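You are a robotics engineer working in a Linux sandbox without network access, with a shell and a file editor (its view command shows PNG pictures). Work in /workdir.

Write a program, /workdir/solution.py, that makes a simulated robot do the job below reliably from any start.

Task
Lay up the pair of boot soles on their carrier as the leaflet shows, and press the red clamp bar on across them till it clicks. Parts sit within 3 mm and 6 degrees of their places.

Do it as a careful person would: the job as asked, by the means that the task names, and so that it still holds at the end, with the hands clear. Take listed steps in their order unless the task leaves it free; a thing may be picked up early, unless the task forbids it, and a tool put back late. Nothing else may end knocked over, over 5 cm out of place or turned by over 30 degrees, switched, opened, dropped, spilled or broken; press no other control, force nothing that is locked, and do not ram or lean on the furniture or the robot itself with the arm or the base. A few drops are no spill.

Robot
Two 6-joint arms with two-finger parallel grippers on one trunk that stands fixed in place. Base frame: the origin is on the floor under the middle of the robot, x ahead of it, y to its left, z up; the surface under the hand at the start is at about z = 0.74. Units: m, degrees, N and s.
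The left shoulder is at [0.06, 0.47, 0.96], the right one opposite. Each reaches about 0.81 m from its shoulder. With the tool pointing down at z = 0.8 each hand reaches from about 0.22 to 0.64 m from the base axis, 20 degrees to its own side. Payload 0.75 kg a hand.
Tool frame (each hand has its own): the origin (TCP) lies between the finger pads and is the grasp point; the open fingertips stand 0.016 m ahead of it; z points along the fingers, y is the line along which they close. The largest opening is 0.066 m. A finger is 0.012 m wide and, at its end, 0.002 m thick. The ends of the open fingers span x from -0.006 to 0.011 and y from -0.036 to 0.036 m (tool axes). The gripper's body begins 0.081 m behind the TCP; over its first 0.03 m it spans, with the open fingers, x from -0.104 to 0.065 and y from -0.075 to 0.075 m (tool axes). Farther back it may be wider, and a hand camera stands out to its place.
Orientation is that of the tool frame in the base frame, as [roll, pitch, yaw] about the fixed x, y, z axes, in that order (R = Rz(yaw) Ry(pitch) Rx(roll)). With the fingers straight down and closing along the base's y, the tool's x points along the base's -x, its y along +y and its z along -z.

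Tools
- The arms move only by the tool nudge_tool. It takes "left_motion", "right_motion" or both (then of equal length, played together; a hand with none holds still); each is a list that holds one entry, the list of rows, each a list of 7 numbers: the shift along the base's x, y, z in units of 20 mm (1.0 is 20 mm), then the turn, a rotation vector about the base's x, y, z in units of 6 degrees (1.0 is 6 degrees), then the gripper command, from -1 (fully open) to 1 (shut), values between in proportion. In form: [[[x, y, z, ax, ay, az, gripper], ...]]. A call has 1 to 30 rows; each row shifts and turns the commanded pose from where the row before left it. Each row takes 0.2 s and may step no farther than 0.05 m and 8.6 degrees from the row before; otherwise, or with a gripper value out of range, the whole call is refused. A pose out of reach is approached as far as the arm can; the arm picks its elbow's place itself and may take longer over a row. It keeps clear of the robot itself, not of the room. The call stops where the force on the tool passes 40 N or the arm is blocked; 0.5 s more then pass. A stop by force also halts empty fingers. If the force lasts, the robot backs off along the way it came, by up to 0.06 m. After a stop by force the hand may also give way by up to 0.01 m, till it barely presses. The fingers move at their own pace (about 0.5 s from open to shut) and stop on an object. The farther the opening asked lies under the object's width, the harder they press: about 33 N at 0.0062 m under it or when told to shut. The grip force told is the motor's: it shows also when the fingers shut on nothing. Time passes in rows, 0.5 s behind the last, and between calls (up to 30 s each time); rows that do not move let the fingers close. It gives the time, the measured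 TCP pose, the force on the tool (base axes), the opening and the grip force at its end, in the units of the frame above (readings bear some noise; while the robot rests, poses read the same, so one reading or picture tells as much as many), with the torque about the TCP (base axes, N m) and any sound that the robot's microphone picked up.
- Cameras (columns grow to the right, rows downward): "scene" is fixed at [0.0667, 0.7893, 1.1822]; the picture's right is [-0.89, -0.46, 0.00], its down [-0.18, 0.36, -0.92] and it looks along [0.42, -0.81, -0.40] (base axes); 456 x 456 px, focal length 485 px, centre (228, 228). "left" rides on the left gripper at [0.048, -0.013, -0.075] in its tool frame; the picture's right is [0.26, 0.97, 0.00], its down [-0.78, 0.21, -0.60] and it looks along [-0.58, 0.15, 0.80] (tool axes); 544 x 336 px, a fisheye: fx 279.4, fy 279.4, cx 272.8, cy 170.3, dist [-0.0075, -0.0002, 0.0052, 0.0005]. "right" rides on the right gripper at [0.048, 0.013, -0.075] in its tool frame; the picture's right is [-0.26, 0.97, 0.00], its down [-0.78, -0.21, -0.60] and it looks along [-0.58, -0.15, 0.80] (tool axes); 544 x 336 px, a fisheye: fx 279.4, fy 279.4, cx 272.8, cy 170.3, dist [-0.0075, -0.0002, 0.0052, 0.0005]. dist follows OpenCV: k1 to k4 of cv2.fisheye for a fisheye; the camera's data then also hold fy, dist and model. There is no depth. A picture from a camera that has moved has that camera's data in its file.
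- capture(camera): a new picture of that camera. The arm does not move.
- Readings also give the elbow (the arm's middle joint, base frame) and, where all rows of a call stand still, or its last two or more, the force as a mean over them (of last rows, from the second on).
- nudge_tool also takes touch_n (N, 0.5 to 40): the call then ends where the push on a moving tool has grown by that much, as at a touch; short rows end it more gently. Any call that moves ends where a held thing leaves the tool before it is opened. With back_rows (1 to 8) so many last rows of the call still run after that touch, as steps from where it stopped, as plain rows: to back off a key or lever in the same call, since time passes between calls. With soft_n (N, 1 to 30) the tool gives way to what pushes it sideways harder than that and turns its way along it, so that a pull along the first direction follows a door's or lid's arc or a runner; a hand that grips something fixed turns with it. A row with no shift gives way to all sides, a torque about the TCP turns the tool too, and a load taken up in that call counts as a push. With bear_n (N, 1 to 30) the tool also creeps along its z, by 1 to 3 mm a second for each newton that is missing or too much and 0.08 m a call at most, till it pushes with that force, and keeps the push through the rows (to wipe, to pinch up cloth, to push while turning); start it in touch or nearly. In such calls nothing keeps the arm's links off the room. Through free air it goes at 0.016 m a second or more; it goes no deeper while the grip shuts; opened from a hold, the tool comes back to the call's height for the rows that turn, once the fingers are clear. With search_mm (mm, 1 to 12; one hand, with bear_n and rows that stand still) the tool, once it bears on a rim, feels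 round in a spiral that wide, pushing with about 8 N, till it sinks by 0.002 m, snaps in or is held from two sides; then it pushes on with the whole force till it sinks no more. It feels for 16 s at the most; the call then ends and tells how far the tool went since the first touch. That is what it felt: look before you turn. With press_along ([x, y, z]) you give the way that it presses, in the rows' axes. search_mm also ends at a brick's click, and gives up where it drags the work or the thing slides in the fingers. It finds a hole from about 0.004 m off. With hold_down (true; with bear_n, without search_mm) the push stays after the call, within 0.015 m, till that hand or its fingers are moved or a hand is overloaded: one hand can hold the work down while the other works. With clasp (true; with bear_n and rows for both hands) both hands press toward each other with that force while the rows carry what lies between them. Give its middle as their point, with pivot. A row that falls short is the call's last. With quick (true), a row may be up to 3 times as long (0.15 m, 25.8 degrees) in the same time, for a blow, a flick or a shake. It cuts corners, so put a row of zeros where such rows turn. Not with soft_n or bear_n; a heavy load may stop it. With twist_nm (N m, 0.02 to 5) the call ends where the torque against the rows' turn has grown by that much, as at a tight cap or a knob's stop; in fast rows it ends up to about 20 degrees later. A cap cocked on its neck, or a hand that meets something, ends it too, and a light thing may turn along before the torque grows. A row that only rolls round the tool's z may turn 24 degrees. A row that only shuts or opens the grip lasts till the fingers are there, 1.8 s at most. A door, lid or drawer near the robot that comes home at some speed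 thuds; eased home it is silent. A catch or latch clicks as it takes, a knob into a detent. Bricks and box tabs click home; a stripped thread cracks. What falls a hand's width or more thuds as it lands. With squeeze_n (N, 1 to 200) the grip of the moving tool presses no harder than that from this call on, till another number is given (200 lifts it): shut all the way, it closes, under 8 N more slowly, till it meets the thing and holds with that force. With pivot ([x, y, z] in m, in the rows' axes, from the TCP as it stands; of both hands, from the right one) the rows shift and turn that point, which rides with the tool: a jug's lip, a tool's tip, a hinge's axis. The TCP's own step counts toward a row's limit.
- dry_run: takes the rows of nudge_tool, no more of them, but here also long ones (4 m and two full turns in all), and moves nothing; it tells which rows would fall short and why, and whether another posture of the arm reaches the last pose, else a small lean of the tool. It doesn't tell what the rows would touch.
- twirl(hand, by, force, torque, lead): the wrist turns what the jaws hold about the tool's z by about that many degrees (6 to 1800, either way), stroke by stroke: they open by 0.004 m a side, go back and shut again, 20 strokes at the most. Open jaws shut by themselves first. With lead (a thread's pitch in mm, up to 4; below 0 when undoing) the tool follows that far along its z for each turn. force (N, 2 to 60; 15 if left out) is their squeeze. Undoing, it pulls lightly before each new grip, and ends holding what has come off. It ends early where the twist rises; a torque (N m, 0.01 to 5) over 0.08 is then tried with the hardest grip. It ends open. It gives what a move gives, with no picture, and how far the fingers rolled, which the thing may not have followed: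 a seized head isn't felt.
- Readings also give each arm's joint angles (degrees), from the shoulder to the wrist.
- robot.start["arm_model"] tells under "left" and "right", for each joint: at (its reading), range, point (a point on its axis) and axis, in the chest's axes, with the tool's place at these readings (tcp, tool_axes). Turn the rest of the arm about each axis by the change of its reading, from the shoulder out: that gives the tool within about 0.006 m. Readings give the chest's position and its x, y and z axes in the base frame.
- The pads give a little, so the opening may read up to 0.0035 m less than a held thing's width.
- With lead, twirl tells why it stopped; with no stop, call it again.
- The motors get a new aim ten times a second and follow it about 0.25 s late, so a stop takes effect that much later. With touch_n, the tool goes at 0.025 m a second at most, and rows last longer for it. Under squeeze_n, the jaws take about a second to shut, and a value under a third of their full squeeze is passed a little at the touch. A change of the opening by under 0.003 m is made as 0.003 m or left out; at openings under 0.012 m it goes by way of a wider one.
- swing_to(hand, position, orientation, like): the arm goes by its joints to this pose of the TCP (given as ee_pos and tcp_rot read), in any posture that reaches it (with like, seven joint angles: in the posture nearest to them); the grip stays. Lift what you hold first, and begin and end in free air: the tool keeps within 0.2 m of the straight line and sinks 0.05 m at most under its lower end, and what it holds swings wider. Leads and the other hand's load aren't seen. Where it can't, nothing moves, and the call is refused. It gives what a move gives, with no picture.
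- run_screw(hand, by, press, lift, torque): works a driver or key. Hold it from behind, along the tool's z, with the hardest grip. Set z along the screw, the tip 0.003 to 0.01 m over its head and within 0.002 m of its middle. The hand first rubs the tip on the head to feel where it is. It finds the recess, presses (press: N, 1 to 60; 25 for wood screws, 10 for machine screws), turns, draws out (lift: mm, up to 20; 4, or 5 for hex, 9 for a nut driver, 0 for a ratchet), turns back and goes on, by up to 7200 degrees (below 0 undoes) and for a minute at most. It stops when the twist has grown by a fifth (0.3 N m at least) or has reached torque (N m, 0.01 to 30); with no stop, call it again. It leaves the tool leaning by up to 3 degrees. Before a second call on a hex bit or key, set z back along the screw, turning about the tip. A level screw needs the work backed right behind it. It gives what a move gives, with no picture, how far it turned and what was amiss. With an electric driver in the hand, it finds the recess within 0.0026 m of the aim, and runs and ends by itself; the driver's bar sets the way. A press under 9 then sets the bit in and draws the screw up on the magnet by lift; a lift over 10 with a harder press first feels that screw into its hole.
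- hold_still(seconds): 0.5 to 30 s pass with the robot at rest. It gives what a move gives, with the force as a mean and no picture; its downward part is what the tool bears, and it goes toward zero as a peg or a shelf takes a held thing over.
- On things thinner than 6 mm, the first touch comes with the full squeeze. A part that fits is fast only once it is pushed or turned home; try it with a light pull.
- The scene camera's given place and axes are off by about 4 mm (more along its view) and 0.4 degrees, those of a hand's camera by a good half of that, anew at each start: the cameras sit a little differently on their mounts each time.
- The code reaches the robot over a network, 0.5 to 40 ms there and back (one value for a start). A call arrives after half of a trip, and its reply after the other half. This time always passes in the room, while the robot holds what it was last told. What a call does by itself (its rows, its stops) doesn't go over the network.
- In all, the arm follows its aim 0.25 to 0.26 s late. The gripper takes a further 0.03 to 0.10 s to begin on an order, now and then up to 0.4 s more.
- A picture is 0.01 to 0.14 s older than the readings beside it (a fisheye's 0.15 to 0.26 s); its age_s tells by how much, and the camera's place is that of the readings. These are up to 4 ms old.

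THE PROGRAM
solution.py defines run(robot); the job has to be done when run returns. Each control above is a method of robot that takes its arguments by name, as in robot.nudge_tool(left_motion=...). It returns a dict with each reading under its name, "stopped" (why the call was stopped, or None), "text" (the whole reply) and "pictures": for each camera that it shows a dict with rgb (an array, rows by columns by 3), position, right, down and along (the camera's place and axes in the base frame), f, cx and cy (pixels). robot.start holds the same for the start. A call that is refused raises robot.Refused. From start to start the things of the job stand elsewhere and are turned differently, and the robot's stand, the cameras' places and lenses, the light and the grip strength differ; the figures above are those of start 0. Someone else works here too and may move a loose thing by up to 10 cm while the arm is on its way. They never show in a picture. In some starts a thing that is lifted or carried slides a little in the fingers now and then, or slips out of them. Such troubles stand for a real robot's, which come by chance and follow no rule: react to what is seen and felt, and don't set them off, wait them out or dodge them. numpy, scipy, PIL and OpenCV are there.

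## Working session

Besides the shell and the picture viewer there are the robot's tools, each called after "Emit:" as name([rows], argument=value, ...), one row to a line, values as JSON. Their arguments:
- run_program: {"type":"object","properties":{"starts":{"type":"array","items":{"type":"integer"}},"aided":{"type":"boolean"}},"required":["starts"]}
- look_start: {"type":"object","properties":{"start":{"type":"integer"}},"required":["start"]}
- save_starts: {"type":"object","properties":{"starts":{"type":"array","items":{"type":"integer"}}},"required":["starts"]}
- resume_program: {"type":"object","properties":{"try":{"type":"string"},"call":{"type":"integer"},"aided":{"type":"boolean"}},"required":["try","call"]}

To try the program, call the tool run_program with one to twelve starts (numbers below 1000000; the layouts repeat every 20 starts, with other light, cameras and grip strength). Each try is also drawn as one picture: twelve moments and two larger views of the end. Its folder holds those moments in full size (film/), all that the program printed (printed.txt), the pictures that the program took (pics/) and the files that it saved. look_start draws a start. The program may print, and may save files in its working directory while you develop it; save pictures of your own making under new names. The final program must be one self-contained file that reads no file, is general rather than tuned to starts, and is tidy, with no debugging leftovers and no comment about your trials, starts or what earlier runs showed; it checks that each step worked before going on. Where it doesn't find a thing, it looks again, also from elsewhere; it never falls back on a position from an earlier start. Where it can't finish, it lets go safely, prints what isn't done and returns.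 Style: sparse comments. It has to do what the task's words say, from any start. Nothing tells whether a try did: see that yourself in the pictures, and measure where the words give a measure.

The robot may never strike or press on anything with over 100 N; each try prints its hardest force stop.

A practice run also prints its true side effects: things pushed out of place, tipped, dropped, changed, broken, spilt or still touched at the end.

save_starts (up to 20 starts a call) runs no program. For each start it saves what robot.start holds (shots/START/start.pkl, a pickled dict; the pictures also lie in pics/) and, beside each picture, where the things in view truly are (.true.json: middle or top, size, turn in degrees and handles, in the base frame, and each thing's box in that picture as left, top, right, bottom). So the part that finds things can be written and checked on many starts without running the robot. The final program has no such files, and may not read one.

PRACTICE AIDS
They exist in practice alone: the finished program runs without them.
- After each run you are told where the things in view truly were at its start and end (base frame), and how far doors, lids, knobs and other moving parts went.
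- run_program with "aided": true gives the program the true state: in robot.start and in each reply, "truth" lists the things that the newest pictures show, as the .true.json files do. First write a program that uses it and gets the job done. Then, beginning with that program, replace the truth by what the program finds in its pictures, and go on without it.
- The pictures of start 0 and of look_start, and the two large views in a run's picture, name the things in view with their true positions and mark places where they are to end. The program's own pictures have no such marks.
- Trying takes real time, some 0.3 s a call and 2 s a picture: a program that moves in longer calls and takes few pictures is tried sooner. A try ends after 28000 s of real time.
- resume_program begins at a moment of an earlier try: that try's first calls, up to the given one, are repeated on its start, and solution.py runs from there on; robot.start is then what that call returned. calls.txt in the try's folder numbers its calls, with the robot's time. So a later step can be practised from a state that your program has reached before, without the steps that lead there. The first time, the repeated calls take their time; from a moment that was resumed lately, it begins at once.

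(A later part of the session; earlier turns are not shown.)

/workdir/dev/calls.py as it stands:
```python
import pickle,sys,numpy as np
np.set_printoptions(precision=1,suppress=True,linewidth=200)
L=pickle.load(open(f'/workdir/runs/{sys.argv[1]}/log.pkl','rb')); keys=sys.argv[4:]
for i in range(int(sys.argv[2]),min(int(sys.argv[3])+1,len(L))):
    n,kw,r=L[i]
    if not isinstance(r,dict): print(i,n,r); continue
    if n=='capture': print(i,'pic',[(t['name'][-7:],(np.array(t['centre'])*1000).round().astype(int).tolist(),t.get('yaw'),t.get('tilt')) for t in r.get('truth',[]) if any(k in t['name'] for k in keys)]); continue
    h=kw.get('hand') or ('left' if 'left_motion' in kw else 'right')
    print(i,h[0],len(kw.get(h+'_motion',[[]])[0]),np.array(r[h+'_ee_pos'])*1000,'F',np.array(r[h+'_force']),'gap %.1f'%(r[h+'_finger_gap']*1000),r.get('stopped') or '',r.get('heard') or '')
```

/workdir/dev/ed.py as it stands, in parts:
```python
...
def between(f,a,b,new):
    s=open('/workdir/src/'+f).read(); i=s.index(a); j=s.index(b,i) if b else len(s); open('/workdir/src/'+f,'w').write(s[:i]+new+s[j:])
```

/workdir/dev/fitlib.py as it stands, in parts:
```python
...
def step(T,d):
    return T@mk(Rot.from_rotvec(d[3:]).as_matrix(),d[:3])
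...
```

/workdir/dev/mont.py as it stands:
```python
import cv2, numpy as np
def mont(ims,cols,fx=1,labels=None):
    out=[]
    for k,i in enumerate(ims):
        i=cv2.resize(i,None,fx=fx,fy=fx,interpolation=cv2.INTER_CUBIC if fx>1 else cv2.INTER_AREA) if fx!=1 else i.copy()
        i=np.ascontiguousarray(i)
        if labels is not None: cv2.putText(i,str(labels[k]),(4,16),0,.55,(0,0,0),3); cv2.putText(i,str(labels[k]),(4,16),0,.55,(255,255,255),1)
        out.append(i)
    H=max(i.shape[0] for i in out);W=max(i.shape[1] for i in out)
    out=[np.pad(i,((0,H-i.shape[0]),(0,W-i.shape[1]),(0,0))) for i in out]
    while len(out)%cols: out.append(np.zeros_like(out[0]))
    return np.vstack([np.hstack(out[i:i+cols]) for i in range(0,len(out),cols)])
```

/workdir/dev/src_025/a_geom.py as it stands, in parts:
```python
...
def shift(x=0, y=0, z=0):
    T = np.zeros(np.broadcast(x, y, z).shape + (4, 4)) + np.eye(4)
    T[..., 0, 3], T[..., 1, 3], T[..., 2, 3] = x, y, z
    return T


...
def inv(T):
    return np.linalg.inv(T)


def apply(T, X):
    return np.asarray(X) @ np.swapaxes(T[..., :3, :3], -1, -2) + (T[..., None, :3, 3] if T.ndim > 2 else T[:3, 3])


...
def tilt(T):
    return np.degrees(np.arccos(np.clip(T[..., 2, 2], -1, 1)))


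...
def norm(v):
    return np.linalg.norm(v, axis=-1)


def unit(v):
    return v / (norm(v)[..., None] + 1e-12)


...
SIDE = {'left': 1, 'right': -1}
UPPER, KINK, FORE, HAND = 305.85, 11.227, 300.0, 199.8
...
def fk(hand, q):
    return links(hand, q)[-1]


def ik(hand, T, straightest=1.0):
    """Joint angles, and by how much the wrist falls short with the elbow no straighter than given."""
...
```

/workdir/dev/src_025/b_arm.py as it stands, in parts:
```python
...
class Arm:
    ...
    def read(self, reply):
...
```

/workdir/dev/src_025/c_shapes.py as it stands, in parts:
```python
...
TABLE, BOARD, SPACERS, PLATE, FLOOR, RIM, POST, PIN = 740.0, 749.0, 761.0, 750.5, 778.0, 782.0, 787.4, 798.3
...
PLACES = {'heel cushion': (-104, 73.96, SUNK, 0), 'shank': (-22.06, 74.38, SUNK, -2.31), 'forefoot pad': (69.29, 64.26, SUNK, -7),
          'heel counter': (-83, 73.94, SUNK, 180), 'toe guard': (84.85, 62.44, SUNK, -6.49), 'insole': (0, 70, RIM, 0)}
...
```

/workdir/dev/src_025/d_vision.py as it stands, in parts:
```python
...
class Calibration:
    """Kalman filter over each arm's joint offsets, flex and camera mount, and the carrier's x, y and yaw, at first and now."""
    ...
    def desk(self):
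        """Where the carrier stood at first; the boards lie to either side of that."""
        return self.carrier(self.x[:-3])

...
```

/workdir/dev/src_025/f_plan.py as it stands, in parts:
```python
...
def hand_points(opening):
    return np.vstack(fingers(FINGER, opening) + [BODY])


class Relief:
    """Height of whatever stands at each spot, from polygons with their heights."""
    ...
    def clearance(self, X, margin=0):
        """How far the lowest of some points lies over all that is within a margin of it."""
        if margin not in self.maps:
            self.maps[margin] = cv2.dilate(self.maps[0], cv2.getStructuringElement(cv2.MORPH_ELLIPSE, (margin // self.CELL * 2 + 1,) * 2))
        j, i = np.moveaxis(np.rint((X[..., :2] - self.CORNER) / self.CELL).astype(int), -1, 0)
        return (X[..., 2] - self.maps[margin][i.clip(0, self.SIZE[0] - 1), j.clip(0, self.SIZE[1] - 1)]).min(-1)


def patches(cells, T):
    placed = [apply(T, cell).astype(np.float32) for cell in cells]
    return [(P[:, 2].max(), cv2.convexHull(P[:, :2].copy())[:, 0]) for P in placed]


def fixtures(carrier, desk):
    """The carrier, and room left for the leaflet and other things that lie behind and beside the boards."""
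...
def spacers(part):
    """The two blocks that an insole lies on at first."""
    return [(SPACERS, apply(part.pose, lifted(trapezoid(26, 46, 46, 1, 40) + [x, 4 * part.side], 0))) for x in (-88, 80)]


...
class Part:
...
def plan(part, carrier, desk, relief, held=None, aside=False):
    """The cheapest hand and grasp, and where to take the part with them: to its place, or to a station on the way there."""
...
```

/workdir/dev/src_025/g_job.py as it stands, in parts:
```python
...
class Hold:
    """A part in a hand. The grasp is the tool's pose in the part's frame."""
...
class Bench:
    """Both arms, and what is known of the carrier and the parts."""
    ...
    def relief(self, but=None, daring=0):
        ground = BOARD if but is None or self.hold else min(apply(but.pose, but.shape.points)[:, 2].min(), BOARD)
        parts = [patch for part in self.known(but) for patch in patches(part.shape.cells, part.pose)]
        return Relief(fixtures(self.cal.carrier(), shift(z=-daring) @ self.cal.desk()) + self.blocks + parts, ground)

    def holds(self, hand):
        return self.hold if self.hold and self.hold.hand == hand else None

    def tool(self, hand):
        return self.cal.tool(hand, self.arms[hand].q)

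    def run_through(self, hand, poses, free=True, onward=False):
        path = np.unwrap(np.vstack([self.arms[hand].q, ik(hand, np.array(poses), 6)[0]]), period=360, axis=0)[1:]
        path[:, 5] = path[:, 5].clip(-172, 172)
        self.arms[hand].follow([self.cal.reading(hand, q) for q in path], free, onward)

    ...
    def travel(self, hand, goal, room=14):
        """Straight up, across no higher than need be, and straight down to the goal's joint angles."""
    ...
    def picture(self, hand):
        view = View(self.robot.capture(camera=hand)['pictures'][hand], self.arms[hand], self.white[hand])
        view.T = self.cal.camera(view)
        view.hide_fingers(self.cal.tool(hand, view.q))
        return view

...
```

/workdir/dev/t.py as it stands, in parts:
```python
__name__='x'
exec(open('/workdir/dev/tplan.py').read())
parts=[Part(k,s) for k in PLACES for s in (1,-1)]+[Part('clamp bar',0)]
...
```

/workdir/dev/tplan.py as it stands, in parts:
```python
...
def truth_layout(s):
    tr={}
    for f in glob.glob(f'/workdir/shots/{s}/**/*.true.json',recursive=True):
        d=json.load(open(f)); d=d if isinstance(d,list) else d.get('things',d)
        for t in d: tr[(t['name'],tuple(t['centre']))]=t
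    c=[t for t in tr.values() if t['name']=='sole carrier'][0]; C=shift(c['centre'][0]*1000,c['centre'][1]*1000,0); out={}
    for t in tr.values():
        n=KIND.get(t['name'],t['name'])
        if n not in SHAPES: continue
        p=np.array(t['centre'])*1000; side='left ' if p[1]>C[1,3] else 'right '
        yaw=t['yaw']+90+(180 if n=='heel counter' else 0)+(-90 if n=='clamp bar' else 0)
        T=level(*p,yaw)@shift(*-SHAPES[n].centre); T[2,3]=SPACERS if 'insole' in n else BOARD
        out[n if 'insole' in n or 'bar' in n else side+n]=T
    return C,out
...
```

View /workdir/start0/pics/000_scene.png

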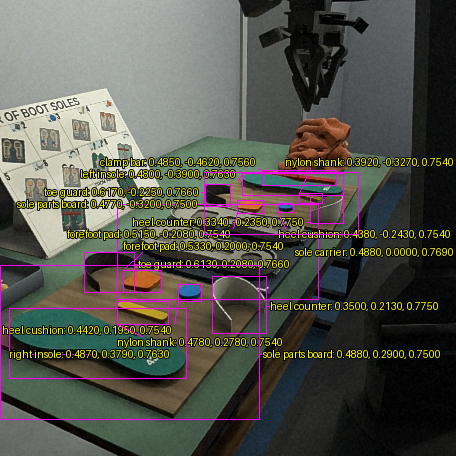

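```bash
cd /workdir; cat dev/replay.py; cat dev/lib.py | head -40
```

```text
"""replay a run through its own solution.py (or the current sources) and collect the notes with views"""
import sys,pickle,glob,cv2,numpy as np
exec(open('/workdir/dev/mont.py').read())
class End(BaseException): pass
class Fake:
    class Refused(Exception): pass
    def __init__(s,run,stop):
        s.dir=glob.glob(f'/workdir/runs/{run}')[0]; s.log=pickle.load(open(s.dir+'/log.pkl','rb')); s.start=s.log[0][2]; s.k=0; s.stop=stop
        s.files=sorted((f for f in glob.glob(s.dir+'/pics/*.png') if not f.split('/')[-1].startswith('000')),key=lambda f:int(f.split('/')[-1].split('_')[0]))[-sum(l[0]=='capture' for l in s.log):]
    def __getattr__(s,name):
        def call(**kw):
            s.k+=1
            if s.k>=len(s.log) or s.k>s.stop: raise End
            n,k,r=s.log[s.k]
            if n!=name: print('diverged at',s.k,n,name); raise End
            if isinstance(r,str): raise s.Refused(r)
            return dict(r,pictures={c:dict(p,rgb=cv2.imread(s.files.pop(0))[...,::-1].copy()) for c,p in r.get('pictures',{}).items()})
        return call
def replay(run,stop=10**9,current=False,patch=None,want=None):
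    G={}; F=Fake(run,stop); N=[]
    src=''.join(open(f).read() for f in sorted(glob.glob('/workdir/src/[a-y]_*.py'))) if current else open(F.dir+'/solution.py').read().split('\nimport pickle, traceback')[0]
    exec(compile(src,'sol','exec'),G)
    def note(what,view,fit,shape,free,data):
        if want is not None and F.k not in want: return
        if view is not None: import copy; view=copy.copy(view)
        N.append(dict(call=F.k,what=what,view=view,fit=fit,shape=shape,free=free,data=data))
    G['note']=note
    init=G['View'].__init__; old=[]
    def vinit(v,*a):
        init(v,*a); old.append(v)
        if len(old)>14: o=old.pop(0); o.likeness={}
    G['View'].__init__=vinit
    if patch: patch(G)
    if 'SKIP' in open(F.dir+'/notes.txt').read():
        _lay=G['Job'].lay
        def lay(s,part):
            try: _lay(s,part)
            except G['Trouble'] as t: G['note']('SKIP',None,None,None,None,str(t))
        G['Job'].lay=lay
    G['job']=job=G['Job'](F)
    try: job.work()
    except (End,TypeError): pass
    except G['Trouble'] as e: print('Trouble',e)
    return G,N
def draw(G,n,fx=1.2,T=None):
    v=n['view']; im=v.rgb[...,::-1].copy(); im[n['free']==0]=im[n['free']==0]*.8+[0,0,30]
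    im=cv2.resize(im.clip(0,255).astype(np.uint8),None,fx=fx,fy=fx,interpolation=cv2.INTER_CUBIC)
    for u in (G['outline'](v,n['shape'],n['fit'].T if T is None else T,n['free'])[1]+.5)*fx-.5: cv2.circle(im,(int(u[0]*16),int(u[1]*16)),10,(255,0,255),-1,cv2.LINE_AA,4)
    cv2.putText(im,'%d %s %.2f'%(n['call'],n['what'],n['fit'].share),(4,16),0,.55,(0,0,0),3); cv2.putText(im,'%d %s %.2f'%(n['call'],n['what'],n['fit'].share),(4,16),0,.55,(255,255,255),1)
    return im
np.set_printoptions(precision=2,suppress=True,linewidth=190)
if __name__=='__main__':
    want=[a.split(':') for a in sys.argv[2:]]
    G,N=replay(sys.argv[1],max(int(w[0]) for w in want),want=[int(w[0]) for w in want]); ims=[]
    for w in want:
        c=[n for n in N if n['call']==int(w[0]) and n['view'] is not None and (w[1] in n['what'] if len(w)>1 else True)]
        ims.append(draw(G,c[-1]))
    cv2.imwrite('/workdir/v/a.png',mont(ims,min(3,len(ims))))
import glob, pickle, json, sys, time
for f in sorted(glob.glob('/workdir/src/[a-y]_*.py')): exec(compile(open(f).read(),f,'exec'))
exec(open('/workdir/dev/mont.py').read())
np.set_printoptions(precision=2,suppress=True,linewidth=190)
TRACE=[]
class FakeRobot:
    def __init__(s,r): s.start=r
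def oldviews(run):
    out=[]
    for l in pickle.load(open(f'/workdir/runs/{run}/log.pkl','rb')):
        if l[0]!='cap': continue
        if l[1]=='scene': out.append(None); continue
        v=View(l[2],Arm(FakeRobot(l[3]),l[1])); v.truth=l[4]; v.tag=l[5] if len(l)>5 else ''; out.append(v)
    return out
def canvas(v,fx=1.5,shade=True):
    im=v.rgb[...,::-1].copy()
    if shade: im[v.free==0]=im[v.free==0]*.7+[0,0,50]
    return cv2.resize(im.clip(0,255).astype(np.uint8),None,fx=fx,fy=fx,interpolation=cv2.INTER_CUBIC)
def dots(im,v,shape,T,col=(0,0,255),free=None):
    fx=im.shape[1]/544
    for u in (outline(v,shape,T,v.free if free is None else free)[1]+.5)*fx-.5: cv2.circle(im,(int(u[0]*16),int(u[1]*16)),9,col,-1,cv2.LINE_AA,4)
    return im
KIND={'nylon shank':'shank'}
def survey(s):
    """replay calibration on the survey data; returns views, cal, truth poses in my frame"""
    V=oldviews(f'012_start{s}'); cal=Calibration(); first=True; seen={}
    for i,v in enumerate(V):
        h=v.hand; k=i%7
        if k==0:
            v.T=mount(h); f=lock([v],Fingers(v.opening),'dark',np.eye(4),[4,4,4,0,0,0],[3,3,3,.01,.01,.01],free=[v.frame]); cal.mounts[h]=inv(f.T)@mount(h)
        v.T=cal.camera(v); v.hide_fingers(cal.tool(h,v.q))
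        if k==0:
            c=search([v],CARRIER,'light',0,(300,750,-250,250),np.arange(-12,13,3),2)
            f=lock([v],CARRIER,'light',c[0][1],[4,4,0,6,6,0],[20,20,20,5,5,5],tries=6)
            if first: cal.loosen(40,f.T); first=False
        else: f=lock([v],CARRIER,'light',cal.carrier(),[10,10,0,0,0,2],[10,10,5,3,3,3])
        if f.share>.6: cal.update(v,inv(f.T)@v.T)
        if k==1:
            uv=v.project(CARRIER.inside,f.T); ok=sample(v.free,uv)>0; w=np.percentile(sample(v.rgb,uv[ok]),70,axis=0); seen[h]=w
    for v in V: v.T=cal.camera(v); v.sole=seen[v.hand]; v.white=v.sole/v.sole.mean(); v.likeness={}
```

```bash
cd /workdir; cat > dev/t13.py <<'E'
"""true track of carried parts: how near the table's near edge"""
import sys,glob,pickle,numpy as np
from scipy.spatial.transform import Rotation
for a in sys.argv[1:]:
  for d in sorted(glob.glob('/workdir/runs/'+a)):
    L=pickle.load(open(d+'/log.pkl','rb')); C=None
    for n,kw,r in L:
        if isinstance(r,dict):
            c=[t for t in r.get('truth',[]) if t['name']=='sole carrier']
            if c: C=np.array(c[0]['centre'])*1000; break
    out=[]; prev=None
    for i,(n,kw,r) in enumerate(L):
        if not isinstance(r,dict): continue
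        if n=='nudge_tool' and prev is not None:
            h='left' if 'left_motion' in kw else 'right'
            rows=np.array(kw[h+'_motion'][0])
            if rows[0,6]>0.99 and prev[h+'_finger_gap']>0.0005:
                P=np.array(prev[h+'_ee_pos'])*1000+np.cumsum(rows[:,:3]*20,0)
                k=P[:,0].argmin()
                if P[k,0]-C[0]<-150 and len(rows)>10: out.append('%d:%s(%.0f,%.0f,z%.0f g%.0f)'%(i,h[0],P[k,0]-C[0],P[k,1]-C[1],P[k,2],prev[h+'_finger_gap']*1000))
        if h_:=('left_ee_pos' in r): prev=r
    print(d[14:],C[:2].astype(int),' '.join(out))
E
python3 dev/t13.py '025*' '024*'
```

```text
025_start100 [488   0] 316:r(-180,-260,z821 g2)
025_start101 [538 -50] 370:l(-178,86,z830 g2) 393:r(-150,-156,z846 g2) 394:r(-175,-95,z830 g2) 544:l(-157,164,z850 g56)
025_start103 [488 100] 305:l(-181,201,z827 g2) 563:r(-190,-235,z807 g23) 564:r(-199,-188,z826 g23)
025_start105 [488  50] 251:l(-152,83,z836 g2) 273:r(-176,-245,z824 g1)
025_start107 [438   0] 
025_start108 [538   0] 266:l(-163,98,z836 g2) 304:r(-182,-90,z838 g2)
025_start114 [ 488 -100] 260:r(-153,-246,z823 g2)
025_start116 [438 -50] 239:r(-157,-200,z830 g1) 240:r(-155,-200,z834 g1) 283:l(-161,189,z846 g2) 284:l(-155,147,z859 g2)
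025_start117 [588 -50] 282:l(-157,137,z840 g2) 283:l(-183,80,z844 g2) 306:r(-179,-65,z838 g2) 329:l(-167,230,z799 g2) 330:l(-179,277,z805 g2) 458:l(-181,212,z842 g56)
025_start118 [538  50] 226:l(-175,94,z832 g2) 271:r(-160,-106,z826 g2) 525:l(-170,371,z1004 g66)
025_start79 [488 -50] 314:r(-154,-195,z823 g1)
025_start86 [538  50] 323:l(-159,142,z856 g2) 324:l(-178,102,z828 g2) 345:r(-169,-87,z839 g2) 592:r(-200,-242,z812 g23) 593:r(-207,-188,z837 g23) 608:l(-166,362,z1005 g66)
024_start60 [488   0] 302:r(-182,-213,z821 g2)
024_start63 [488 100] 250:l(-181,201,z827 g2)
024_start65 [488  50] 369:r(-179,-244,z825 g1)
024_start67 [438   0] 
024_start68 [538   0] 245:l(-171,69,z843 g2) 271:r(-186,-46,z837 g1)
024_start74 [ 488 -100] 342:r(-156,-206,z817 g1)
024_start77 [588 -50] 338:l(-172,116,z856 g2) 367:r(-180,-61,z837 g2) 414:l(-210,244,z803 g2) 415:l(-219,296,z803 g2) 604:l(-151,282,z828 g56) 605:l(-165,185,z846 g56)
024_start79 [488 -50] 267:l(-165,64,z846 g1) 319:r(-153,-45,z840 g2)
024_start81 [538 -50] 345:l(-168,88,z828 g2) 432:r(-170,36,z829 g2) 477:r(-154,-127,z848 g1) 478:r(-171,-59,z846 g1) 826:l(-185,196,z846 g57)
024_start84 [488 -50] 323:l(-214,189,z818 g2) 324:l(-159,148,z836 g2) 351:r(-158,-241,z820 g2)
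024_start86 [538  50] 78:r(-166,-102,z801 g35) 93:r(-157,-96,z837 g35) 434:r(-173,-279,z816 g46) 435:r(-158,-314,z810 g46) 594:l(-167,81,z827 g3) 625:r(-198,-92,z838 g2) 634:r(-194,-82,z874 g2) 659:r(-164,-126,z831 g3) 724:r(-156,-123,z845 g3) 743:r(-151,-68,z834 g2) 887:r(-212,-231,z854 g2) 888:r(-201,-181,z875 g2) 898:r(-200,-188,z879 g2) 899:r(-204,-236,z858 g2) 1292:r(-207,-243,z822 g23) 1293:r(-214,-200,z846 g23) 1318:l(-179,371,z990 g66)
024_start98 [538  50] 406:l(-171,51,z835 g2) 451:r(-185,-197,z811 g1) 452:r(-157,-46,z830 g1) 528:r(-151,-292,z806 g2) 730:r(-191,-247,z809 g23) 731:r(-208,-188,z832 g23) 760:l(-174,370,z1003 g66)
```

```bash
cd /workdir; python3 - <<'E'
import json,glob,cv2,numpy as np
# back-project the table's near edge in the scene pictures
for s in (0,3,7,16,17,14,1):
    f=sorted(glob.glob(f'shots/{s}/pics/*scene*.png'))[0]
    c=json.load(open(f.replace('.png','.json')))
    im=cv2.imread(f).astype(float)
    t=json.load(open(f.replace('.png','.true.json')))['things']
    C=[x for x in t if x['name']=='sole carrier'][0]['centre']
    p=np.array(c['position']); R=np.array([c['right'],c['down'],c['along']])
    xs=np.arange(.1,.9,.002); ys=np.arange(-.8,.8,.002)
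    X,Y=np.meshgrid(xs,ys); P=np.stack([X,Y,np.full_like(X,.74)],-1)-p
    q=P@R.T; u=q[...,0]/q[...,2]*c['f']+c['cx']; v=q[...,1]/q[...,2]*c['f']+c['cy']
    o=cv2.remap(im.astype(np.uint8),u.astype(np.float32),v.astype(np.float32),cv2.INTER_LINEAR)
    for dx in (-.2,-.165): o[:,int((C[0]+dx-.1)/.002)]=(0,0,255)
    cv2.putText(o,str(s),(5,20),0,.7,(255,255,255),2)
    cv2.imwrite(f'/tmp/top{s}.png',o[:, :250])
cv2.imwrite('v/a.png',np.hstack([cv2.imread(f'/tmp/top{s}.png') for s in (0,3,7,16,17,14,1)]))
E
```

```text
(no output)
```

View /workdir/v/a.png

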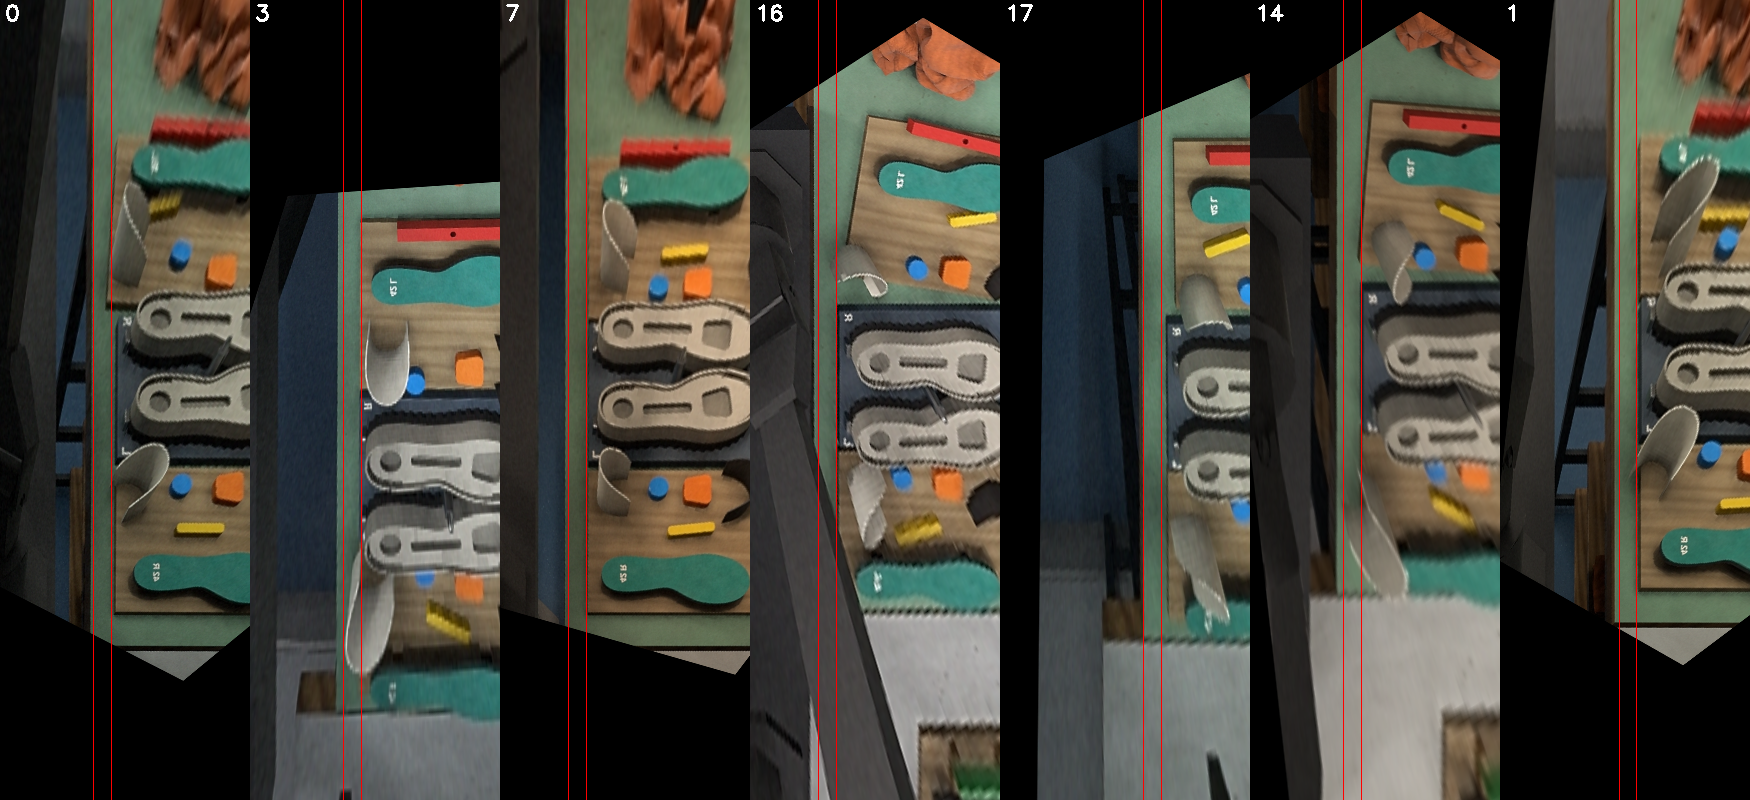

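```bash
cd /workdir; cat > dev/t14.py <<'E'
"""collect the planned carries of all layouts"""
exec(open('/workdir/dev/tplan.py').read().split("if __name__")[0])
parts=[Part(k,s) for k in PLACES for s in (1,-1)]+[Part('clamp bar',0)]
out=[]
for s in range(20):
    D,tr=truth_layout(s); pull=min(D[0,3]-490,36); pull*=pull>=18; C=shift(-pull)@D
    for p in parts: p.pose=tr.get(p.name)
    BL=[x for p in parts[10:12] if p.pose is not None for x in spacers(p)]
    for p in parts:
        if p.pose is None: p.pose=C@p.place; continue
        for k in range(4):
            for daring in (0,25,50):
                R=Relief(fixtures(C,shift(z=-daring)@D)+BL+[x for q in parts if q is not p and q.pose is not None for x in patches(q.shape.cells,q.pose)],BOARD)
                c,h,g,goal,final=plan(p,C,D,R)
                if np.isfinite(c): break
            if not np.isfinite(c): break
            out.append(dict(s=s,name=p.name,hand=h,grasp=g,start=p.pose,goal=goal,C=C,D=D,final=final,poses={q.name:q.pose for q in parts},BL=BL)); p.pose=goal
            if final: break
        p.pose=C@p.place
pickle.dump(out,open('/tmp/carries.pkl','wb')); print(len(out))
E
time python3 dev/t14.py
```

```text
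305
real	1m31.397s
user	1m13.895s
sys	0m17.548s
```

```bash
cd /workdir; cat > dev/t15.py <<'E'
"""run travel offline on the planned carries"""
exec(open('/workdir/dev/lib.py').read())
note=lambda *a:None
CAR=pickle.load(open('/tmp/carries.pkl','rb'))
class A:
    def __init__(s,h): s.hand=h; s.grip=1; s.opening=2
    def follow(s,path,free,onward): s.path=np.array(path)
B=Bench.__new__(Bench); B.arms={h:A(h) for h in SIDE}; B.cal=Calibration(); B.parts=[Part(kind, side) for kind in PLACES for side in (1, -1)] + [Part('clamp bar', 0)]
res=[]
for c in CAR:
    B.cal.x[-6:]=[*c['D'][:2,3],0,*c['C'][:2,3],0]; B.blocks=c['BL']
    for p in B.parts: p.pose=c['poses'][p.name]
    p=[p for p in B.parts if p.name==c['name']][0]; h=c['hand']; arm=B.arms[h]; arm.opening=p.width-1
    B.hold=Hold(p,arm,c['grasp']); arm.q=ik(h,shift(z=25)@c['start']@c['grasp'])[0]
    B.travel(h,ik(h,shift(z=16)@c['goal']@c['grasp'])[0])
    P=fk(h,arm.path)@inv(c['grasp']); X=apply(P,p.shape.centre[None])[:,0]-[*c['D'][:2,3],0]
    q=arm.path; step=abs(np.diff(q,axis=0)).max(0)
    res.append((X[:,0].min(),c['s'],c['name'],h,c['final'],X[0,0],X[-1,0],len(q),tilt(P).max(),q[:,4].max(),q[:,4].min(),q[:,2].min(),q[:,1].max(),abs(q[:,3]).max(),step.max(),X[:,2].max(),X[:,0].max()))
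res.sort(key=lambda r:r[0])
for r in res[:int(sys.argv[1])]: print('%.0f s%d %s %s fin%d x %.0f>%.0f n%d tilt%.0f pitch %.0f..%.0f elbow%.0f upper%.0f fore%.0f step%.1f z%.0f xmax%.0f'%r)
a=np.array([[r[k] for k in (0,7,8,9,10,11,12,13,14,15,16)] for r in res])
print('n<-150',(a[:,0]<-150).sum(),'n<-170',(a[:,0]<-170).sum()); print(a.max(0)); print(a.min(0)); print(a.mean(0))
E
python3 dev/t15.py 40
```

```text
-209 s17 left toe guard left fin0 x 125>-60 n39 tilt15 pitch 91..29 elbow49 upper61 fore66 step9.0 z849 xmax125
-208 s17 right insole left fin0 x -1>-72 n43 tilt14 pitch 92..14 elbow45 upper61 fore82 step9.6 z858 xmax2
-193 s14 right insole left fin0 x -1>-36 n42 tilt12 pitch 89..23 elbow52 upper58 fore94 step9.2 z857 xmax3
-183 s13 left heel counter left fin1 x -137>-153 n34 tilt0 pitch 69..47 elbow84 upper33 fore14 step7.4 z823 xmax-137
-183 s2 left heel counter left fin1 x -182>-117 n28 tilt0 pitch 68..54 elbow86 upper32 fore13 step6.9 z823 xmax-112
-174 s3 left insole right fin0 x -1>-36 n43 tilt10 pitch 88..20 elbow45 upper60 fore74 step9.0 z849 xmax4
-174 s15 left insole right fin0 x -1>-36 n43 tilt10 pitch 88..20 elbow45 upper60 fore74 step9.0 z849 xmax4
-173 s16 right heel counter right fin1 x -137>-117 n34 tilt0 pitch 60..35 elbow105 upper21 fore16 step7.7 z823 xmax-109
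-173 s16 left toe guard left fin1 x -70>115 n38 tilt5 pitch 92..37 elbow57 upper53 fore39 step8.5 z860 xmax115
-172 s12 left heel counter left fin1 x -172>-117 n16 tilt0 pitch 63..51 elbow86 upper32 fore12 step3.6 z824 xmax-117
-172 s4 right heel counter right fin1 x -136>-117 n33 tilt0 pitch 64..42 elbow98 upper25 fore15 step7.6 z823 xmax-111
-171 s1 right insole left fin0 x -1>-70 n46 tilt7 pitch 88..17 elbow39 upper61 fore43 step8.4 z845 xmax3
-169 s2 right heel counter right fin1 x -168>-117 n27 tilt0 pitch 69..58 elbow86 upper32 fore12 step6.9 z823 xmax-111
-168 s9 left heel counter left fin1 x -168>-117 n24 tilt0 pitch 84..36 elbow60 upper46 fore14 step6.1 z823 xmax-101
-168 s14 left heel counter left fin1 x -162>-117 n31 tilt0 pitch 81..51 elbow53 upper50 fore14 step7.1 z823 xmax-106
-164 s5 right heel counter right fin1 x -164>-117 n26 tilt0 pitch 90..35 elbow46 upper53 fore12 step6.4 z824 xmax-86
-163 s19 right heel counter right fin1 x -163>-117 n25 tilt0 pitch 63..56 elbow98 upper25 fore13 step6.9 z823 xmax-108
-160 s6 left insole right fin0 x 10>-72 n48 tilt4 pitch 86..22 elbow46 upper57 fore31 step8.5 z843 xmax13
-160 s9 right heel counter right fin1 x -138>-117 n32 tilt0 pitch 68..48 elbow86 upper32 fore14 step7.0 z823 xmax-108
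-158 s4 left heel counter left fin1 x -158>-117 n26 tilt0 pitch 90..39 elbow46 upper53 fore14 step4.4 z823 xmax-98
-158 s18 right heel counter right fin1 x -124>-153 n22 tilt0 pitch 78..62 elbow71 upper43 fore12 step7.0 z823 xmax-124
-157 s15 clamp bar right fin1 x 0>0 n43 tilt8 pitch 87..12 elbow37 upper62 fore82 step11.0 z852 xmax17
-154 s10 right heel counter right fin1 x -154>-117 n25 tilt0 pitch 90..40 elbow46 upper53 fore13 step4.8 z824 xmax-98
-154 s0 right heel counter right fin1 x -154>-117 n17 tilt0 pitch 63..41 elbow86 upper32 fore16 step3.8 z824 xmax-117
-154 s15 right heel counter right fin1 x -154>-117 n20 tilt0 pitch 79..50 elbow53 upper50 fore14 step3.9 z824 xmax-117
-153 s6 left heel counter left fin1 x -125>-153 n25 tilt0 pitch 68..57 elbow91 upper31 fore13 step7.0 z823 xmax-125
-153 s1 right heel counter right fin1 x -108>-153 n28 tilt0 pitch 68..57 elbow90 upper32 fore13 step7.0 z823 xmax-108
-153 s18 left heel counter left fin1 x -120>-153 n14 tilt0 pitch 58..45 elbow96 upper27 fore14 step2.5 z824 xmax-120
-153 s17 right heel counter right fin1 x -105>-153 n22 tilt0 pitch 84..45 elbow61 upper46 fore12 step6.5 z823 xmax-92
-153 s8 right heel counter right fin1 x -95>-153 n16 tilt0 pitch 64..46 elbow84 upper33 fore13 step2.6 z824 xmax-95
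-153 s13 right heel counter right fin1 x -120>-153 n15 tilt0 pitch 64..49 elbow84 upper33 fore14 step2.8 z824 xmax-120
-153 s8 left heel counter left fin1 x -133>-153 n15 tilt0 pitch 66..63 elbow84 upper33 fore12 step6.2 z824 xmax-128
-153 s6 right heel counter right fin1 x -127>-153 n16 tilt0 pitch 75..70 elbow69 upper41 fore11 step6.3 z824 xmax-125
-153 s1 left heel counter left fin1 x -142>-153 n22 tilt0 pitch 78..70 elbow69 upper41 fore11 step6.6 z823 xmax-131
-153 s17 left heel counter left fin1 x -116>-153 n24 tilt0 pitch 83..74 elbow58 upper48 fore11 step7.1 z823 xmax-116
-151 s3 clamp bar right fin1 x 12>0 n45 tilt8 pitch 87..11 elbow37 upper62 fore80 step10.1 z852 xmax27
-151 s11 right heel counter right fin1 x -151>-117 n18 tilt0 pitch 66..62 elbow86 upper32 fore12 step6.7 z824 xmax-112
-150 s18 left insole right fin0 x 38>-72 n49 tilt5 pitch 88..24 elbow46 upper57 fore30 step8.7 z844 xmax39
-148 s4 right insole left fin0 x -1>-34 n44 tilt7 pitch 84..16 elbow46 upper58 fore58 step8.6 z845 xmax6
-148 s19 right insole left fin0 x -1>-34 n44 tilt7 pitch 84..16 elbow46 upper58 fore58 step8.6 z845 xmax6
n<-150 37 n<-170 12
[115.31  51.    16.88 106.16  79.38 108.26  65.31  94.15  11.03 860.04 186.56]
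[-208.6    13.      0.     34.93   11.44   28.3    19.48    0.      1.44  779.   -137.  ]
[-55.26  25.54   0.87  72.07  47.03  56.11  51.7   20.2    5.62 818.94  20.6 ]
```

```bash
cd /workdir; python3 - <<'E'
exec(open('/workdir/dev/ed.py').read())
between('g_job.py',"    def travel(self, hand, goal, room=14):","    def picture(self, hand):",'''    def steadied(self, T, s):
        """A path of the tool, changed so that the held part stays upright and, as far as the arm reaches, well over the table."""
        hold = self.hold
        up = T[:, :3, :3] @ hold.grasp[2, :3]
        T = T @ shift(z=-HAND)
        T[:, :3, :3] = Rotation.from_rotvec(np.cross(up, unit(up[0] + np.outer(s, up[-1] - up[0])))).as_matrix() @ T[:, :3, :3]
        T = T @ shift(z=HAND)
        x = apply(T, apply(inv(hold.grasp), hold.shape.centre))[:, 0, 0]
        ends = np.minimum(x[0] + 250 * s, x[-1] + 250 * (1 - s))
        wanted = np.linspace(0, 1, 12)[:, None] * (np.minimum(ends, self.cal.desk()[0, 3] - 80) - x).clip(0)
        q = ik(hold.hand, shift(wanted) @ T)[0]
        able = (q[..., 1] < 66) & (q[..., 2] > KINK + 15) & (q[..., 4] > 15) & (q[..., 4] < 118)
        limit = np.where(able.all(0), np.inf, (wanted * able.cumprod(0)).max(0))
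        return shift(np.minimum(wanted[-1], (limit + 300 * abs(s - s[:, None])).min(1))) @ T

    def travel(self, hand, goal, room=14):
        """Straight up, across no higher than need be, and straight down to the goal's joint angles."""
        arm, hold = self.arms[hand], self.holds(hand)
        start = ik(hand, self.tool(hand))[0]
        start += 360 * np.round((arm.q - start) / 360)
        count = int(max(norm((goal - start)[3:]) / 7.5, abs(goal - start)[:3].max() / 4, norm((fk(hand, goal) - fk(hand, start))[:3, 3]) / 22)) + 6
        s = np.cumsum(np.minimum(np.minimum(np.arange(count), np.arange(count, 0, -1)), 4))
        s = s / s[-1]
        T, points = fk(hand, start + np.outer(s, goal - start)), hand_points(max(arm.opening, 33 * (1 - arm.grip)))
        if hold:
            T, points = self.steadied(T, s), np.vstack([points, apply(inv(hold.grasp), hold.shape.points)])
        rise = np.maximum(room - self.relief(hold and hold.part).clearance(apply(T, points), 10), 0)
        rise = (rise - 4 * np.maximum(abs(np.arange(count) - np.arange(count)[:, None]) - 1, 0)).max(1).clip(0)
        steps = lambda height: height * (1 - np.cos(np.linspace(0, np.pi, int(height / 11) + 3)[1:-1])) / 2 if height > 1 else np.zeros(0)
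        down = np.r_[steps(rise[-1])[::-1], 0] if rise[-1] > 0 else np.zeros(0)
        self.run_through(hand, [*shift(z=steps(rise[0])) @ T[0], *shift(z=rise) @ T, *shift(z=down) @ T[-1]])

''')
E
cat dev/ed.py; grep -n "def picture" src/g_job.py; sed -i 's/apply(inv(hold.grasp), hold.shape.centre))\[:, 0, 0\]/apply(inv(hold.grasp), [hold.shape.centre]))[:, 0, 0]/' src/g_job.py; python3 dev/t15.py 30
```

```text
def sub(f,a,b,n=1):
    s=open('/workdir/src/'+f).read(); assert a in s,(f,a); open('/workdir/src/'+f,'w').write(s.replace(a,b) if n==0 else s.replace(a,b,n))
def between(f,a,b,new):
    s=open('/workdir/src/'+f).read(); i=s.index(a); j=s.index(b,i) if b else len(s); open('/workdir/src/'+f,'w').write(s[:i]+new+s[j:])
117:    def picture(self, hand):
-182 s2 left heel counter left fin1 x -182>-117 n28 tilt0 pitch 72..54 elbow84 upper34 fore13 step7.3 z823 xmax-80
-172 s12 left heel counter left fin1 x -172>-117 n16 tilt0 pitch 64..51 elbow84 upper33 fore12 step6.9 z824 xmax-80
-168 s2 right heel counter right fin1 x -168>-117 n27 tilt0 pitch 73..58 elbow81 upper36 fore12 step7.4 z823 xmax-80
-168 s9 left heel counter left fin1 x -168>-117 n24 tilt0 pitch 84..36 elbow60 upper46 fore14 step6.5 z824 xmax-80
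-164 s5 right heel counter right fin1 x -164>-117 n26 tilt0 pitch 90..35 elbow46 upper53 fore12 step6.3 z824 xmax-80
-163 s19 right heel counter right fin1 x -163>-117 n25 tilt0 pitch 67..56 elbow95 upper29 fore13 step7.2 z823 xmax-80
-162 s14 left heel counter left fin1 x -162>-117 n31 tilt0 pitch 83..51 elbow53 upper50 fore14 step7.7 z823 xmax-80
-158 s4 left heel counter left fin1 x -158>-117 n26 tilt0 pitch 90..39 elbow46 upper53 fore14 step5.2 z823 xmax-80
-154 s10 right heel counter right fin1 x -154>-117 n25 tilt0 pitch 90..40 elbow46 upper53 fore12 step5.6 z824 xmax-80
-154 s0 right heel counter right fin1 x -154>-117 n17 tilt0 pitch 63..41 elbow86 upper32 fore16 step6.7 z824 xmax-80
-154 s15 right heel counter right fin1 x -154>-117 n20 tilt0 pitch 79..50 elbow52 upper50 fore14 step6.5 z824 xmax-80
-153 s18 right heel counter right fin1 x -124>-153 n22 tilt0 pitch 90..62 elbow46 upper53 fore11 step8.0 z823 xmax-80
-153 s6 left heel counter left fin1 x -125>-153 n25 tilt0 pitch 75..57 elbow77 upper39 fore13 step7.5 z823 xmax-80
-153 s1 right heel counter right fin1 x -108>-153 n28 tilt0 pitch 75..57 elbow77 upper39 fore13 step7.3 z823 xmax-80
-153 s18 left heel counter left fin1 x -120>-153 n14 tilt0 pitch 59..45 elbow90 upper29 fore14 step5.5 z824 xmax-80
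-153 s17 right heel counter right fin1 x -105>-153 n22 tilt0 pitch 84..45 elbow61 upper46 fore12 step6.8 z823 xmax-80
-153 s8 right heel counter right fin1 x -95>-153 n16 tilt0 pitch 64..46 elbow82 upper34 fore13 step4.2 z824 xmax-80
-153 s13 right heel counter right fin1 x -120>-153 n14 tilt0 pitch 64..49 elbow79 upper35 fore14 step5.9 z824 xmax-80
-153 s8 left heel counter left fin1 x -133>-153 n15 tilt0 pitch 70..63 elbow76 upper37 fore12 step7.1 z824 xmax-80
-153 s13 left heel counter left fin1 x -137>-153 n34 tilt0 pitch 78..47 elbow70 upper42 fore13 step7.9 z823 xmax-80
-153 s6 right heel counter right fin1 x -127>-153 n16 tilt0 pitch 79..70 elbow59 upper46 fore11 step7.1 z824 xmax-80
-153 s1 left heel counter left fin1 x -142>-153 n22 tilt0 pitch 85..70 elbow56 upper50 fore11 step7.6 z823 xmax-80
-153 s17 left heel counter left fin1 x -116>-153 n24 tilt0 pitch 92..74 elbow41 upper57 fore11 step7.9 z823 xmax-80
-151 s11 right heel counter right fin1 x -151>-117 n18 tilt0 pitch 69..62 elbow83 upper33 fore12 step7.7 z824 xmax-80
-147 s15 left heel counter left fin1 x -147>-117 n17 tilt0 pitch 71..48 elbow88 upper31 fore13 step7.1 z824 xmax-80
-146 s3 left heel counter left fin1 x -146>-117 n18 tilt0 pitch 71..41 elbow89 upper31 fore17 step6.5 z824 xmax-80
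-146 s17 right insole left fin0 x -1>-72 n43 tilt14 pitch 109..14 elbow35 upper62 fore82 step12.2 z858 xmax2
-140 s1 right heel cushion right fin1 x -6>-140 n33 tilt0 pitch 78..47 elbow68 upper44 fore11 step7.6 z821 xmax-6
-140 s6 right heel cushion right fin1 x -13>-140 n17 tilt0 pitch 70..58 elbow60 upper50 fore11 step5.9 z802 xmax-13
-140 s17 right heel cushion right fin1 x -12>-140 n17 tilt0 pitch 74..69 elbow57 upper52 fore11 step4.4 z803 xmax-12
n<-150 24 n<-170 2
[115.31  51.    16.88 110.32  79.38 107.02  65.94  94.15  12.18 859.82 186.56]
[-182.     13.      0.     34.93   11.44   24.14   19.48    0.      1.44  779.    -80.  ]
[-48.54  25.52   0.87  73.94  47.03  54.14  52.35  20.19   5.93 818.92  24.66]
```

```bash
cd /workdir; cat > dev/t16.py <<'E'
"""what lay tilted, per run"""
import sys,glob,pickle,numpy as np
for a in sys.argv[1:]:
  for d in sorted(glob.glob('/workdir/runs/'+a)):
    try: L=pickle.load(open(d+'/log.pkl','rb'))
    except Exception: continue
    out=[]
    for i,(n,kw,r) in enumerate(L):
        if isinstance(r,dict) and 'left the tool' in str(r.get('stopped')):
            h='left' if 'left_motion' in kw else 'right'; P=np.array(r[h+'_ee_pos'])*1000
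            pl=[l for l in open(d+'/notes.txt') if ' plan ' in l and int(l.split()[0])<i]; name=' '.join(pl[-1].split()[3:-3]) if pl else '?'
            key=name.split()[-1]; tl=None
            for j in range(i+1,min(i+25,len(L))):
                rr=L[j][2]
                if isinstance(rr,dict) and L[j][0]=='capture':
                    c=[t for t in rr.get('truth',[]) if key in t['name']]
                    if c:
                        t=min(c,key=lambda t:np.linalg.norm(np.array(t['centre'])*1000-P))
                        if np.linalg.norm(np.array(t['centre'])*1000-P)<200: tl=t; break
            out.append('%d %s z%.0f -> %s'%(i,name,P[2],tl and 'tilt %s z%.0f d%.0f'%(tl['tilt'],tl['centre'][2]*1000,np.linalg.norm(np.array(tl['centre'][:2])*1000-P[:2]))))
    if out: print(d[14:],' | '.join(out))
E
python3 dev/t16.py '01[6-9]*' '02*'
```

```text
018_start3 90 left heel cushion z780 -> tilt 0 z754 d32
019_start0 128 right shank z800 -> tilt 0 z754 d11 | 150 right shank z798 -> tilt 0 z754 d8
019_start14 620 right insole z848 -> tilt 11 z750 d9
019_start3 453 right insole z806 -> tilt 0 z784 d36
019_start5 347 left insole z841 -> tilt 5 z788 d16
019_start8 115 right shank z818 -> tilt 87 z760 d24 | 543 left insole z794 -> tilt 0 z751 d32 | 566 right insole z798 -> tilt 0 z763 d26
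020_start24 154 right forefoot pad z772 -> tilt 0 z754 d22
021_start49 45 left heel cushion z818 -> tilt 10 z786 d23
021_start50 113 right shank z814 -> tilt 0 z777 d6
021_start59 142 left forefoot pad z776 -> tilt 0 z754 d28
022_start61 153 right shank z820 -> tilt 4 z756 d30
022_start64 119 right shank z805 -> tilt 13 z761 d19
022_start78 169 right forefoot pad z770 -> tilt 0 z754 d37 | 369 left insole z820 -> tilt 0 z784 d24
024_start65 167 right forefoot pad z777 -> tilt 0 z754 d28 | 189 right forefoot pad z776 -> tilt 0 z754 d31
024_start79 163 right shank z808 -> tilt 0 z777 d5
024_start98 636 right insole z792 -> tilt 0 z763 d32
025_start100 232 right forefoot pad z777 -> tilt 0 z754 d6
025_start101 565 right insole z822 -> tilt 5 z795 d33
025_start103 564 clamp bar z832 -> None
025_start114 376 left insole z806 -> tilt 0 z763 d21
```

```bash
cd /workdir; cat dev/n.sh; dev/n.sh 019_start8 105 175 170; sed -n 110,120p runs/019_start8/calls.txt | cut -c1-200; python3 dev/calls.py 019_start8 114 135 shank | cut -c1-220
```

```text
#!/bin/bash
# n.sh run from to width : condensed notes
grep -v ' carrier sh\| held sh\| held wide\| shut \| put \| at  ' /workdir/runs/$1/notes.txt | awk -v a=${2:-37} -v b=${3:-9999} '$1+0>=a && $1+0<=b' | sed 's/ t[0-9]* / /; s/  */ /g; s/\[ /[/' | cut -c1-${4:-110}
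106 right heel cushion sh0.86 n120 [0.14 0.6 0.96 0.62 0.66 0.11 0.86]
106 inspect [0.14 0.6 0.96 0.62 0.66 0.11 0.86]
106 plan left shank left inf -50
106 TROUBLE no way to take the left shank
106 plan left shank left inf -50
106 TROUBLE no way to take the left shank
106 plan left shank left inf -50
106 TROUBLE no way to take the left shank
106 SKIP the left shank could not be laid
106 plan right shank right 0.2 15
108 right shank sh0.89 n110 [-1.22 2.41 -0.86 -0.33 0.13 0.08 0.89]
115 TEXT ["right joints allow a turn about the tool's z of: [270.0, -70.0]", 'stopped in row 19 (right hand): the held thing left the tool; the commanded pose is now the 
115 TROUBLE the right arm stopped: stopped in row 19 (right hand): the held thing left the tool; the commanded pose is now the measured one
127 right shank sh0.74 n123 [1.2 3.64 -3.34 0.48 0.26 -2.4 0.74]
127 right shank sh0.77 n121 [3.24 8.14 -7.3 0.4 0.15 -2.4 0.77]
131 right shank sh0.55 n220 [1.15 5.46 -3.85 -0.27 -0.28 2.04 0.55]
131 right shank sh0.52 n220 [-2.93 -4.53 0.66 -18.55 0.23 3.71 0.52]
131 plan right shank right 4.0 0
133 right shank sh0.47 n110 [-6.96 -1.98 -1.15 -0.31 0.03 -0.13 0.47]
139 right shank sh0.50 n330 [1.17 -0.06 -1.71 0.16 0.8 -1.23 0.5 ]
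139 right shank sh0.50 n330 [1.72 -0.32 6.96 0.48 0.82 -1.05 0.5 ]
143 right shank sh0.66 n220 [0.79 -1.72 0.12 1.13 1.31 0.59 0.66]
143 right shank sh0.58 n220 [-1.6 0.62 2.2 20.75 -15.56 -0.27 0.58]
143 plan right shank right 0.2 15
145 right shank sh0.54 n110 [-2.85 8.42 1. 0.71 -0.02 0.03 0.54]
151 TROUBLE the right shank is not seen in the hand
163 right shank sh0.83 n330 [0.08 -0.44 12.3 1.56 1.46 -0.18 0.83]
163 right shank sh0.83 n330 [0.05 2.03 3.44 1.31 1.5 -0.23 0.83]
167 right shank sh0.76 n220 [-0.02 -0.03 -0.92 0.56 -0.48 0.03 0.76]
167 right shank sh0.80 n220 [0.06 0.09 -0.45 8.54 -6.89 -0.3 0.8 ]
167 plan right shank right 0.2 15
169 right shank sh0.88 n110 [-0.06 -0.13 -0.1 -1.26 0.34 0.05 0.88]
110 280.5 s nudge_tool
111 281.7 s nudge_tool
112 283.8 s nudge_tool
113 283.9 s capture
114 290.5 s nudge_tool
115 295.2 s nudge_tool
116 296.4 s nudge_tool
117 297.2 s swing_to
118 297.9 s nudge_tool
119 299.1 s nudge_tool
120 301.8 s nudge_tool
114 r 30 [ 508.1 -265.6  800.8] F [-4.5 -4.   0.3] gap 16.6  
115 r 30 [ 529.1 -137.2  817.9] F [0.9 1.2 0.9] gap 0.0 stopped in row 19 (right hand): the held thing left the tool; the commanded pose is now the measured one 
116 r 3 [ 526.2 -140.6  834.8] F [-0.3 -0.6 -2.4] gap 0.0  
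117 r 0 [ 525.8 -141.   835.1] F [-2.1 -2.  -0.7] gap 0.0  
118 r 1 [ 525.9 -141.1  835.2] F [ 0.4  0.2 -1.1] gap 0.0  
119 r 2 [ 525.5 -141.4  835.5] F [-2.4 -1.5 -0.9] gap 33.0  
120 r 11 [ 525.6 -141.8  879.6] F [1.1 1.2 0.5] gap 33.0  
121 r 2 [ 526.1 -141.2  879.5] F [3.4 4.  0.8] gap 65.9  
122 r 23 [ 533.5 -410.6  950.2] F [ 2.1  0.1 -0.2] gap 65.9  
123 pic [('n shank', [550, 271, 754], 105.0, 0), ('n shank', [547, -153, 760], -90.0, 87)]
124 r 25 [ 400.5 -365.9  950.6] F [ 3.5 -0.1  0.7] gap 65.9  
125 pic [('n shank', [550, 271, 754], 105.0, 0), ('n shank', [547, -153, 760], -90.0, 87)]
126 r 26 [ 464.5 -241.4  949. ] F [ 1.1  1.4 -0.2] gap 65.9  
127 pic [('n shank', [550, 271, 754], 105.0, 0), ('n shank', [547, -153, 760], -90.0, 87)]
128 r 18 [ 526.  -108.3  870. ] F [2.7 2.2 0.3] gap 65.9  
129 pic [('n shank', [550, 271, 754], 105.0, 0), ('n shank', [547, -153, 760], -90.0, 87)]
130 r 27 [ 510.6 -176.3  867.2] F [1.8 2.9 0.8] gap 65.9  
131 pic [('n shank', [550, 271, 754], 105.0, 0), ('n shank', [547, -153, 760], -90.0, 87)]
132 r 24 [ 564.7 -153.9  805.3] F [-4.5 -2.2 -0.7] gap 65.9  
133 pic [('n shank', [550, 271, 754], 105.0, 0), ('n shank', [547, -153, 760], -90.0, 87)]
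134 r 19 [ 590.  -222.2  945.3] F [ 1.   1.2 -0.6] gap 65.9  
135 pic [('n shank', [550, 271, 754], 105.0, 0), ('n shank', [547, -153, 760], -90.0, 87)]
```

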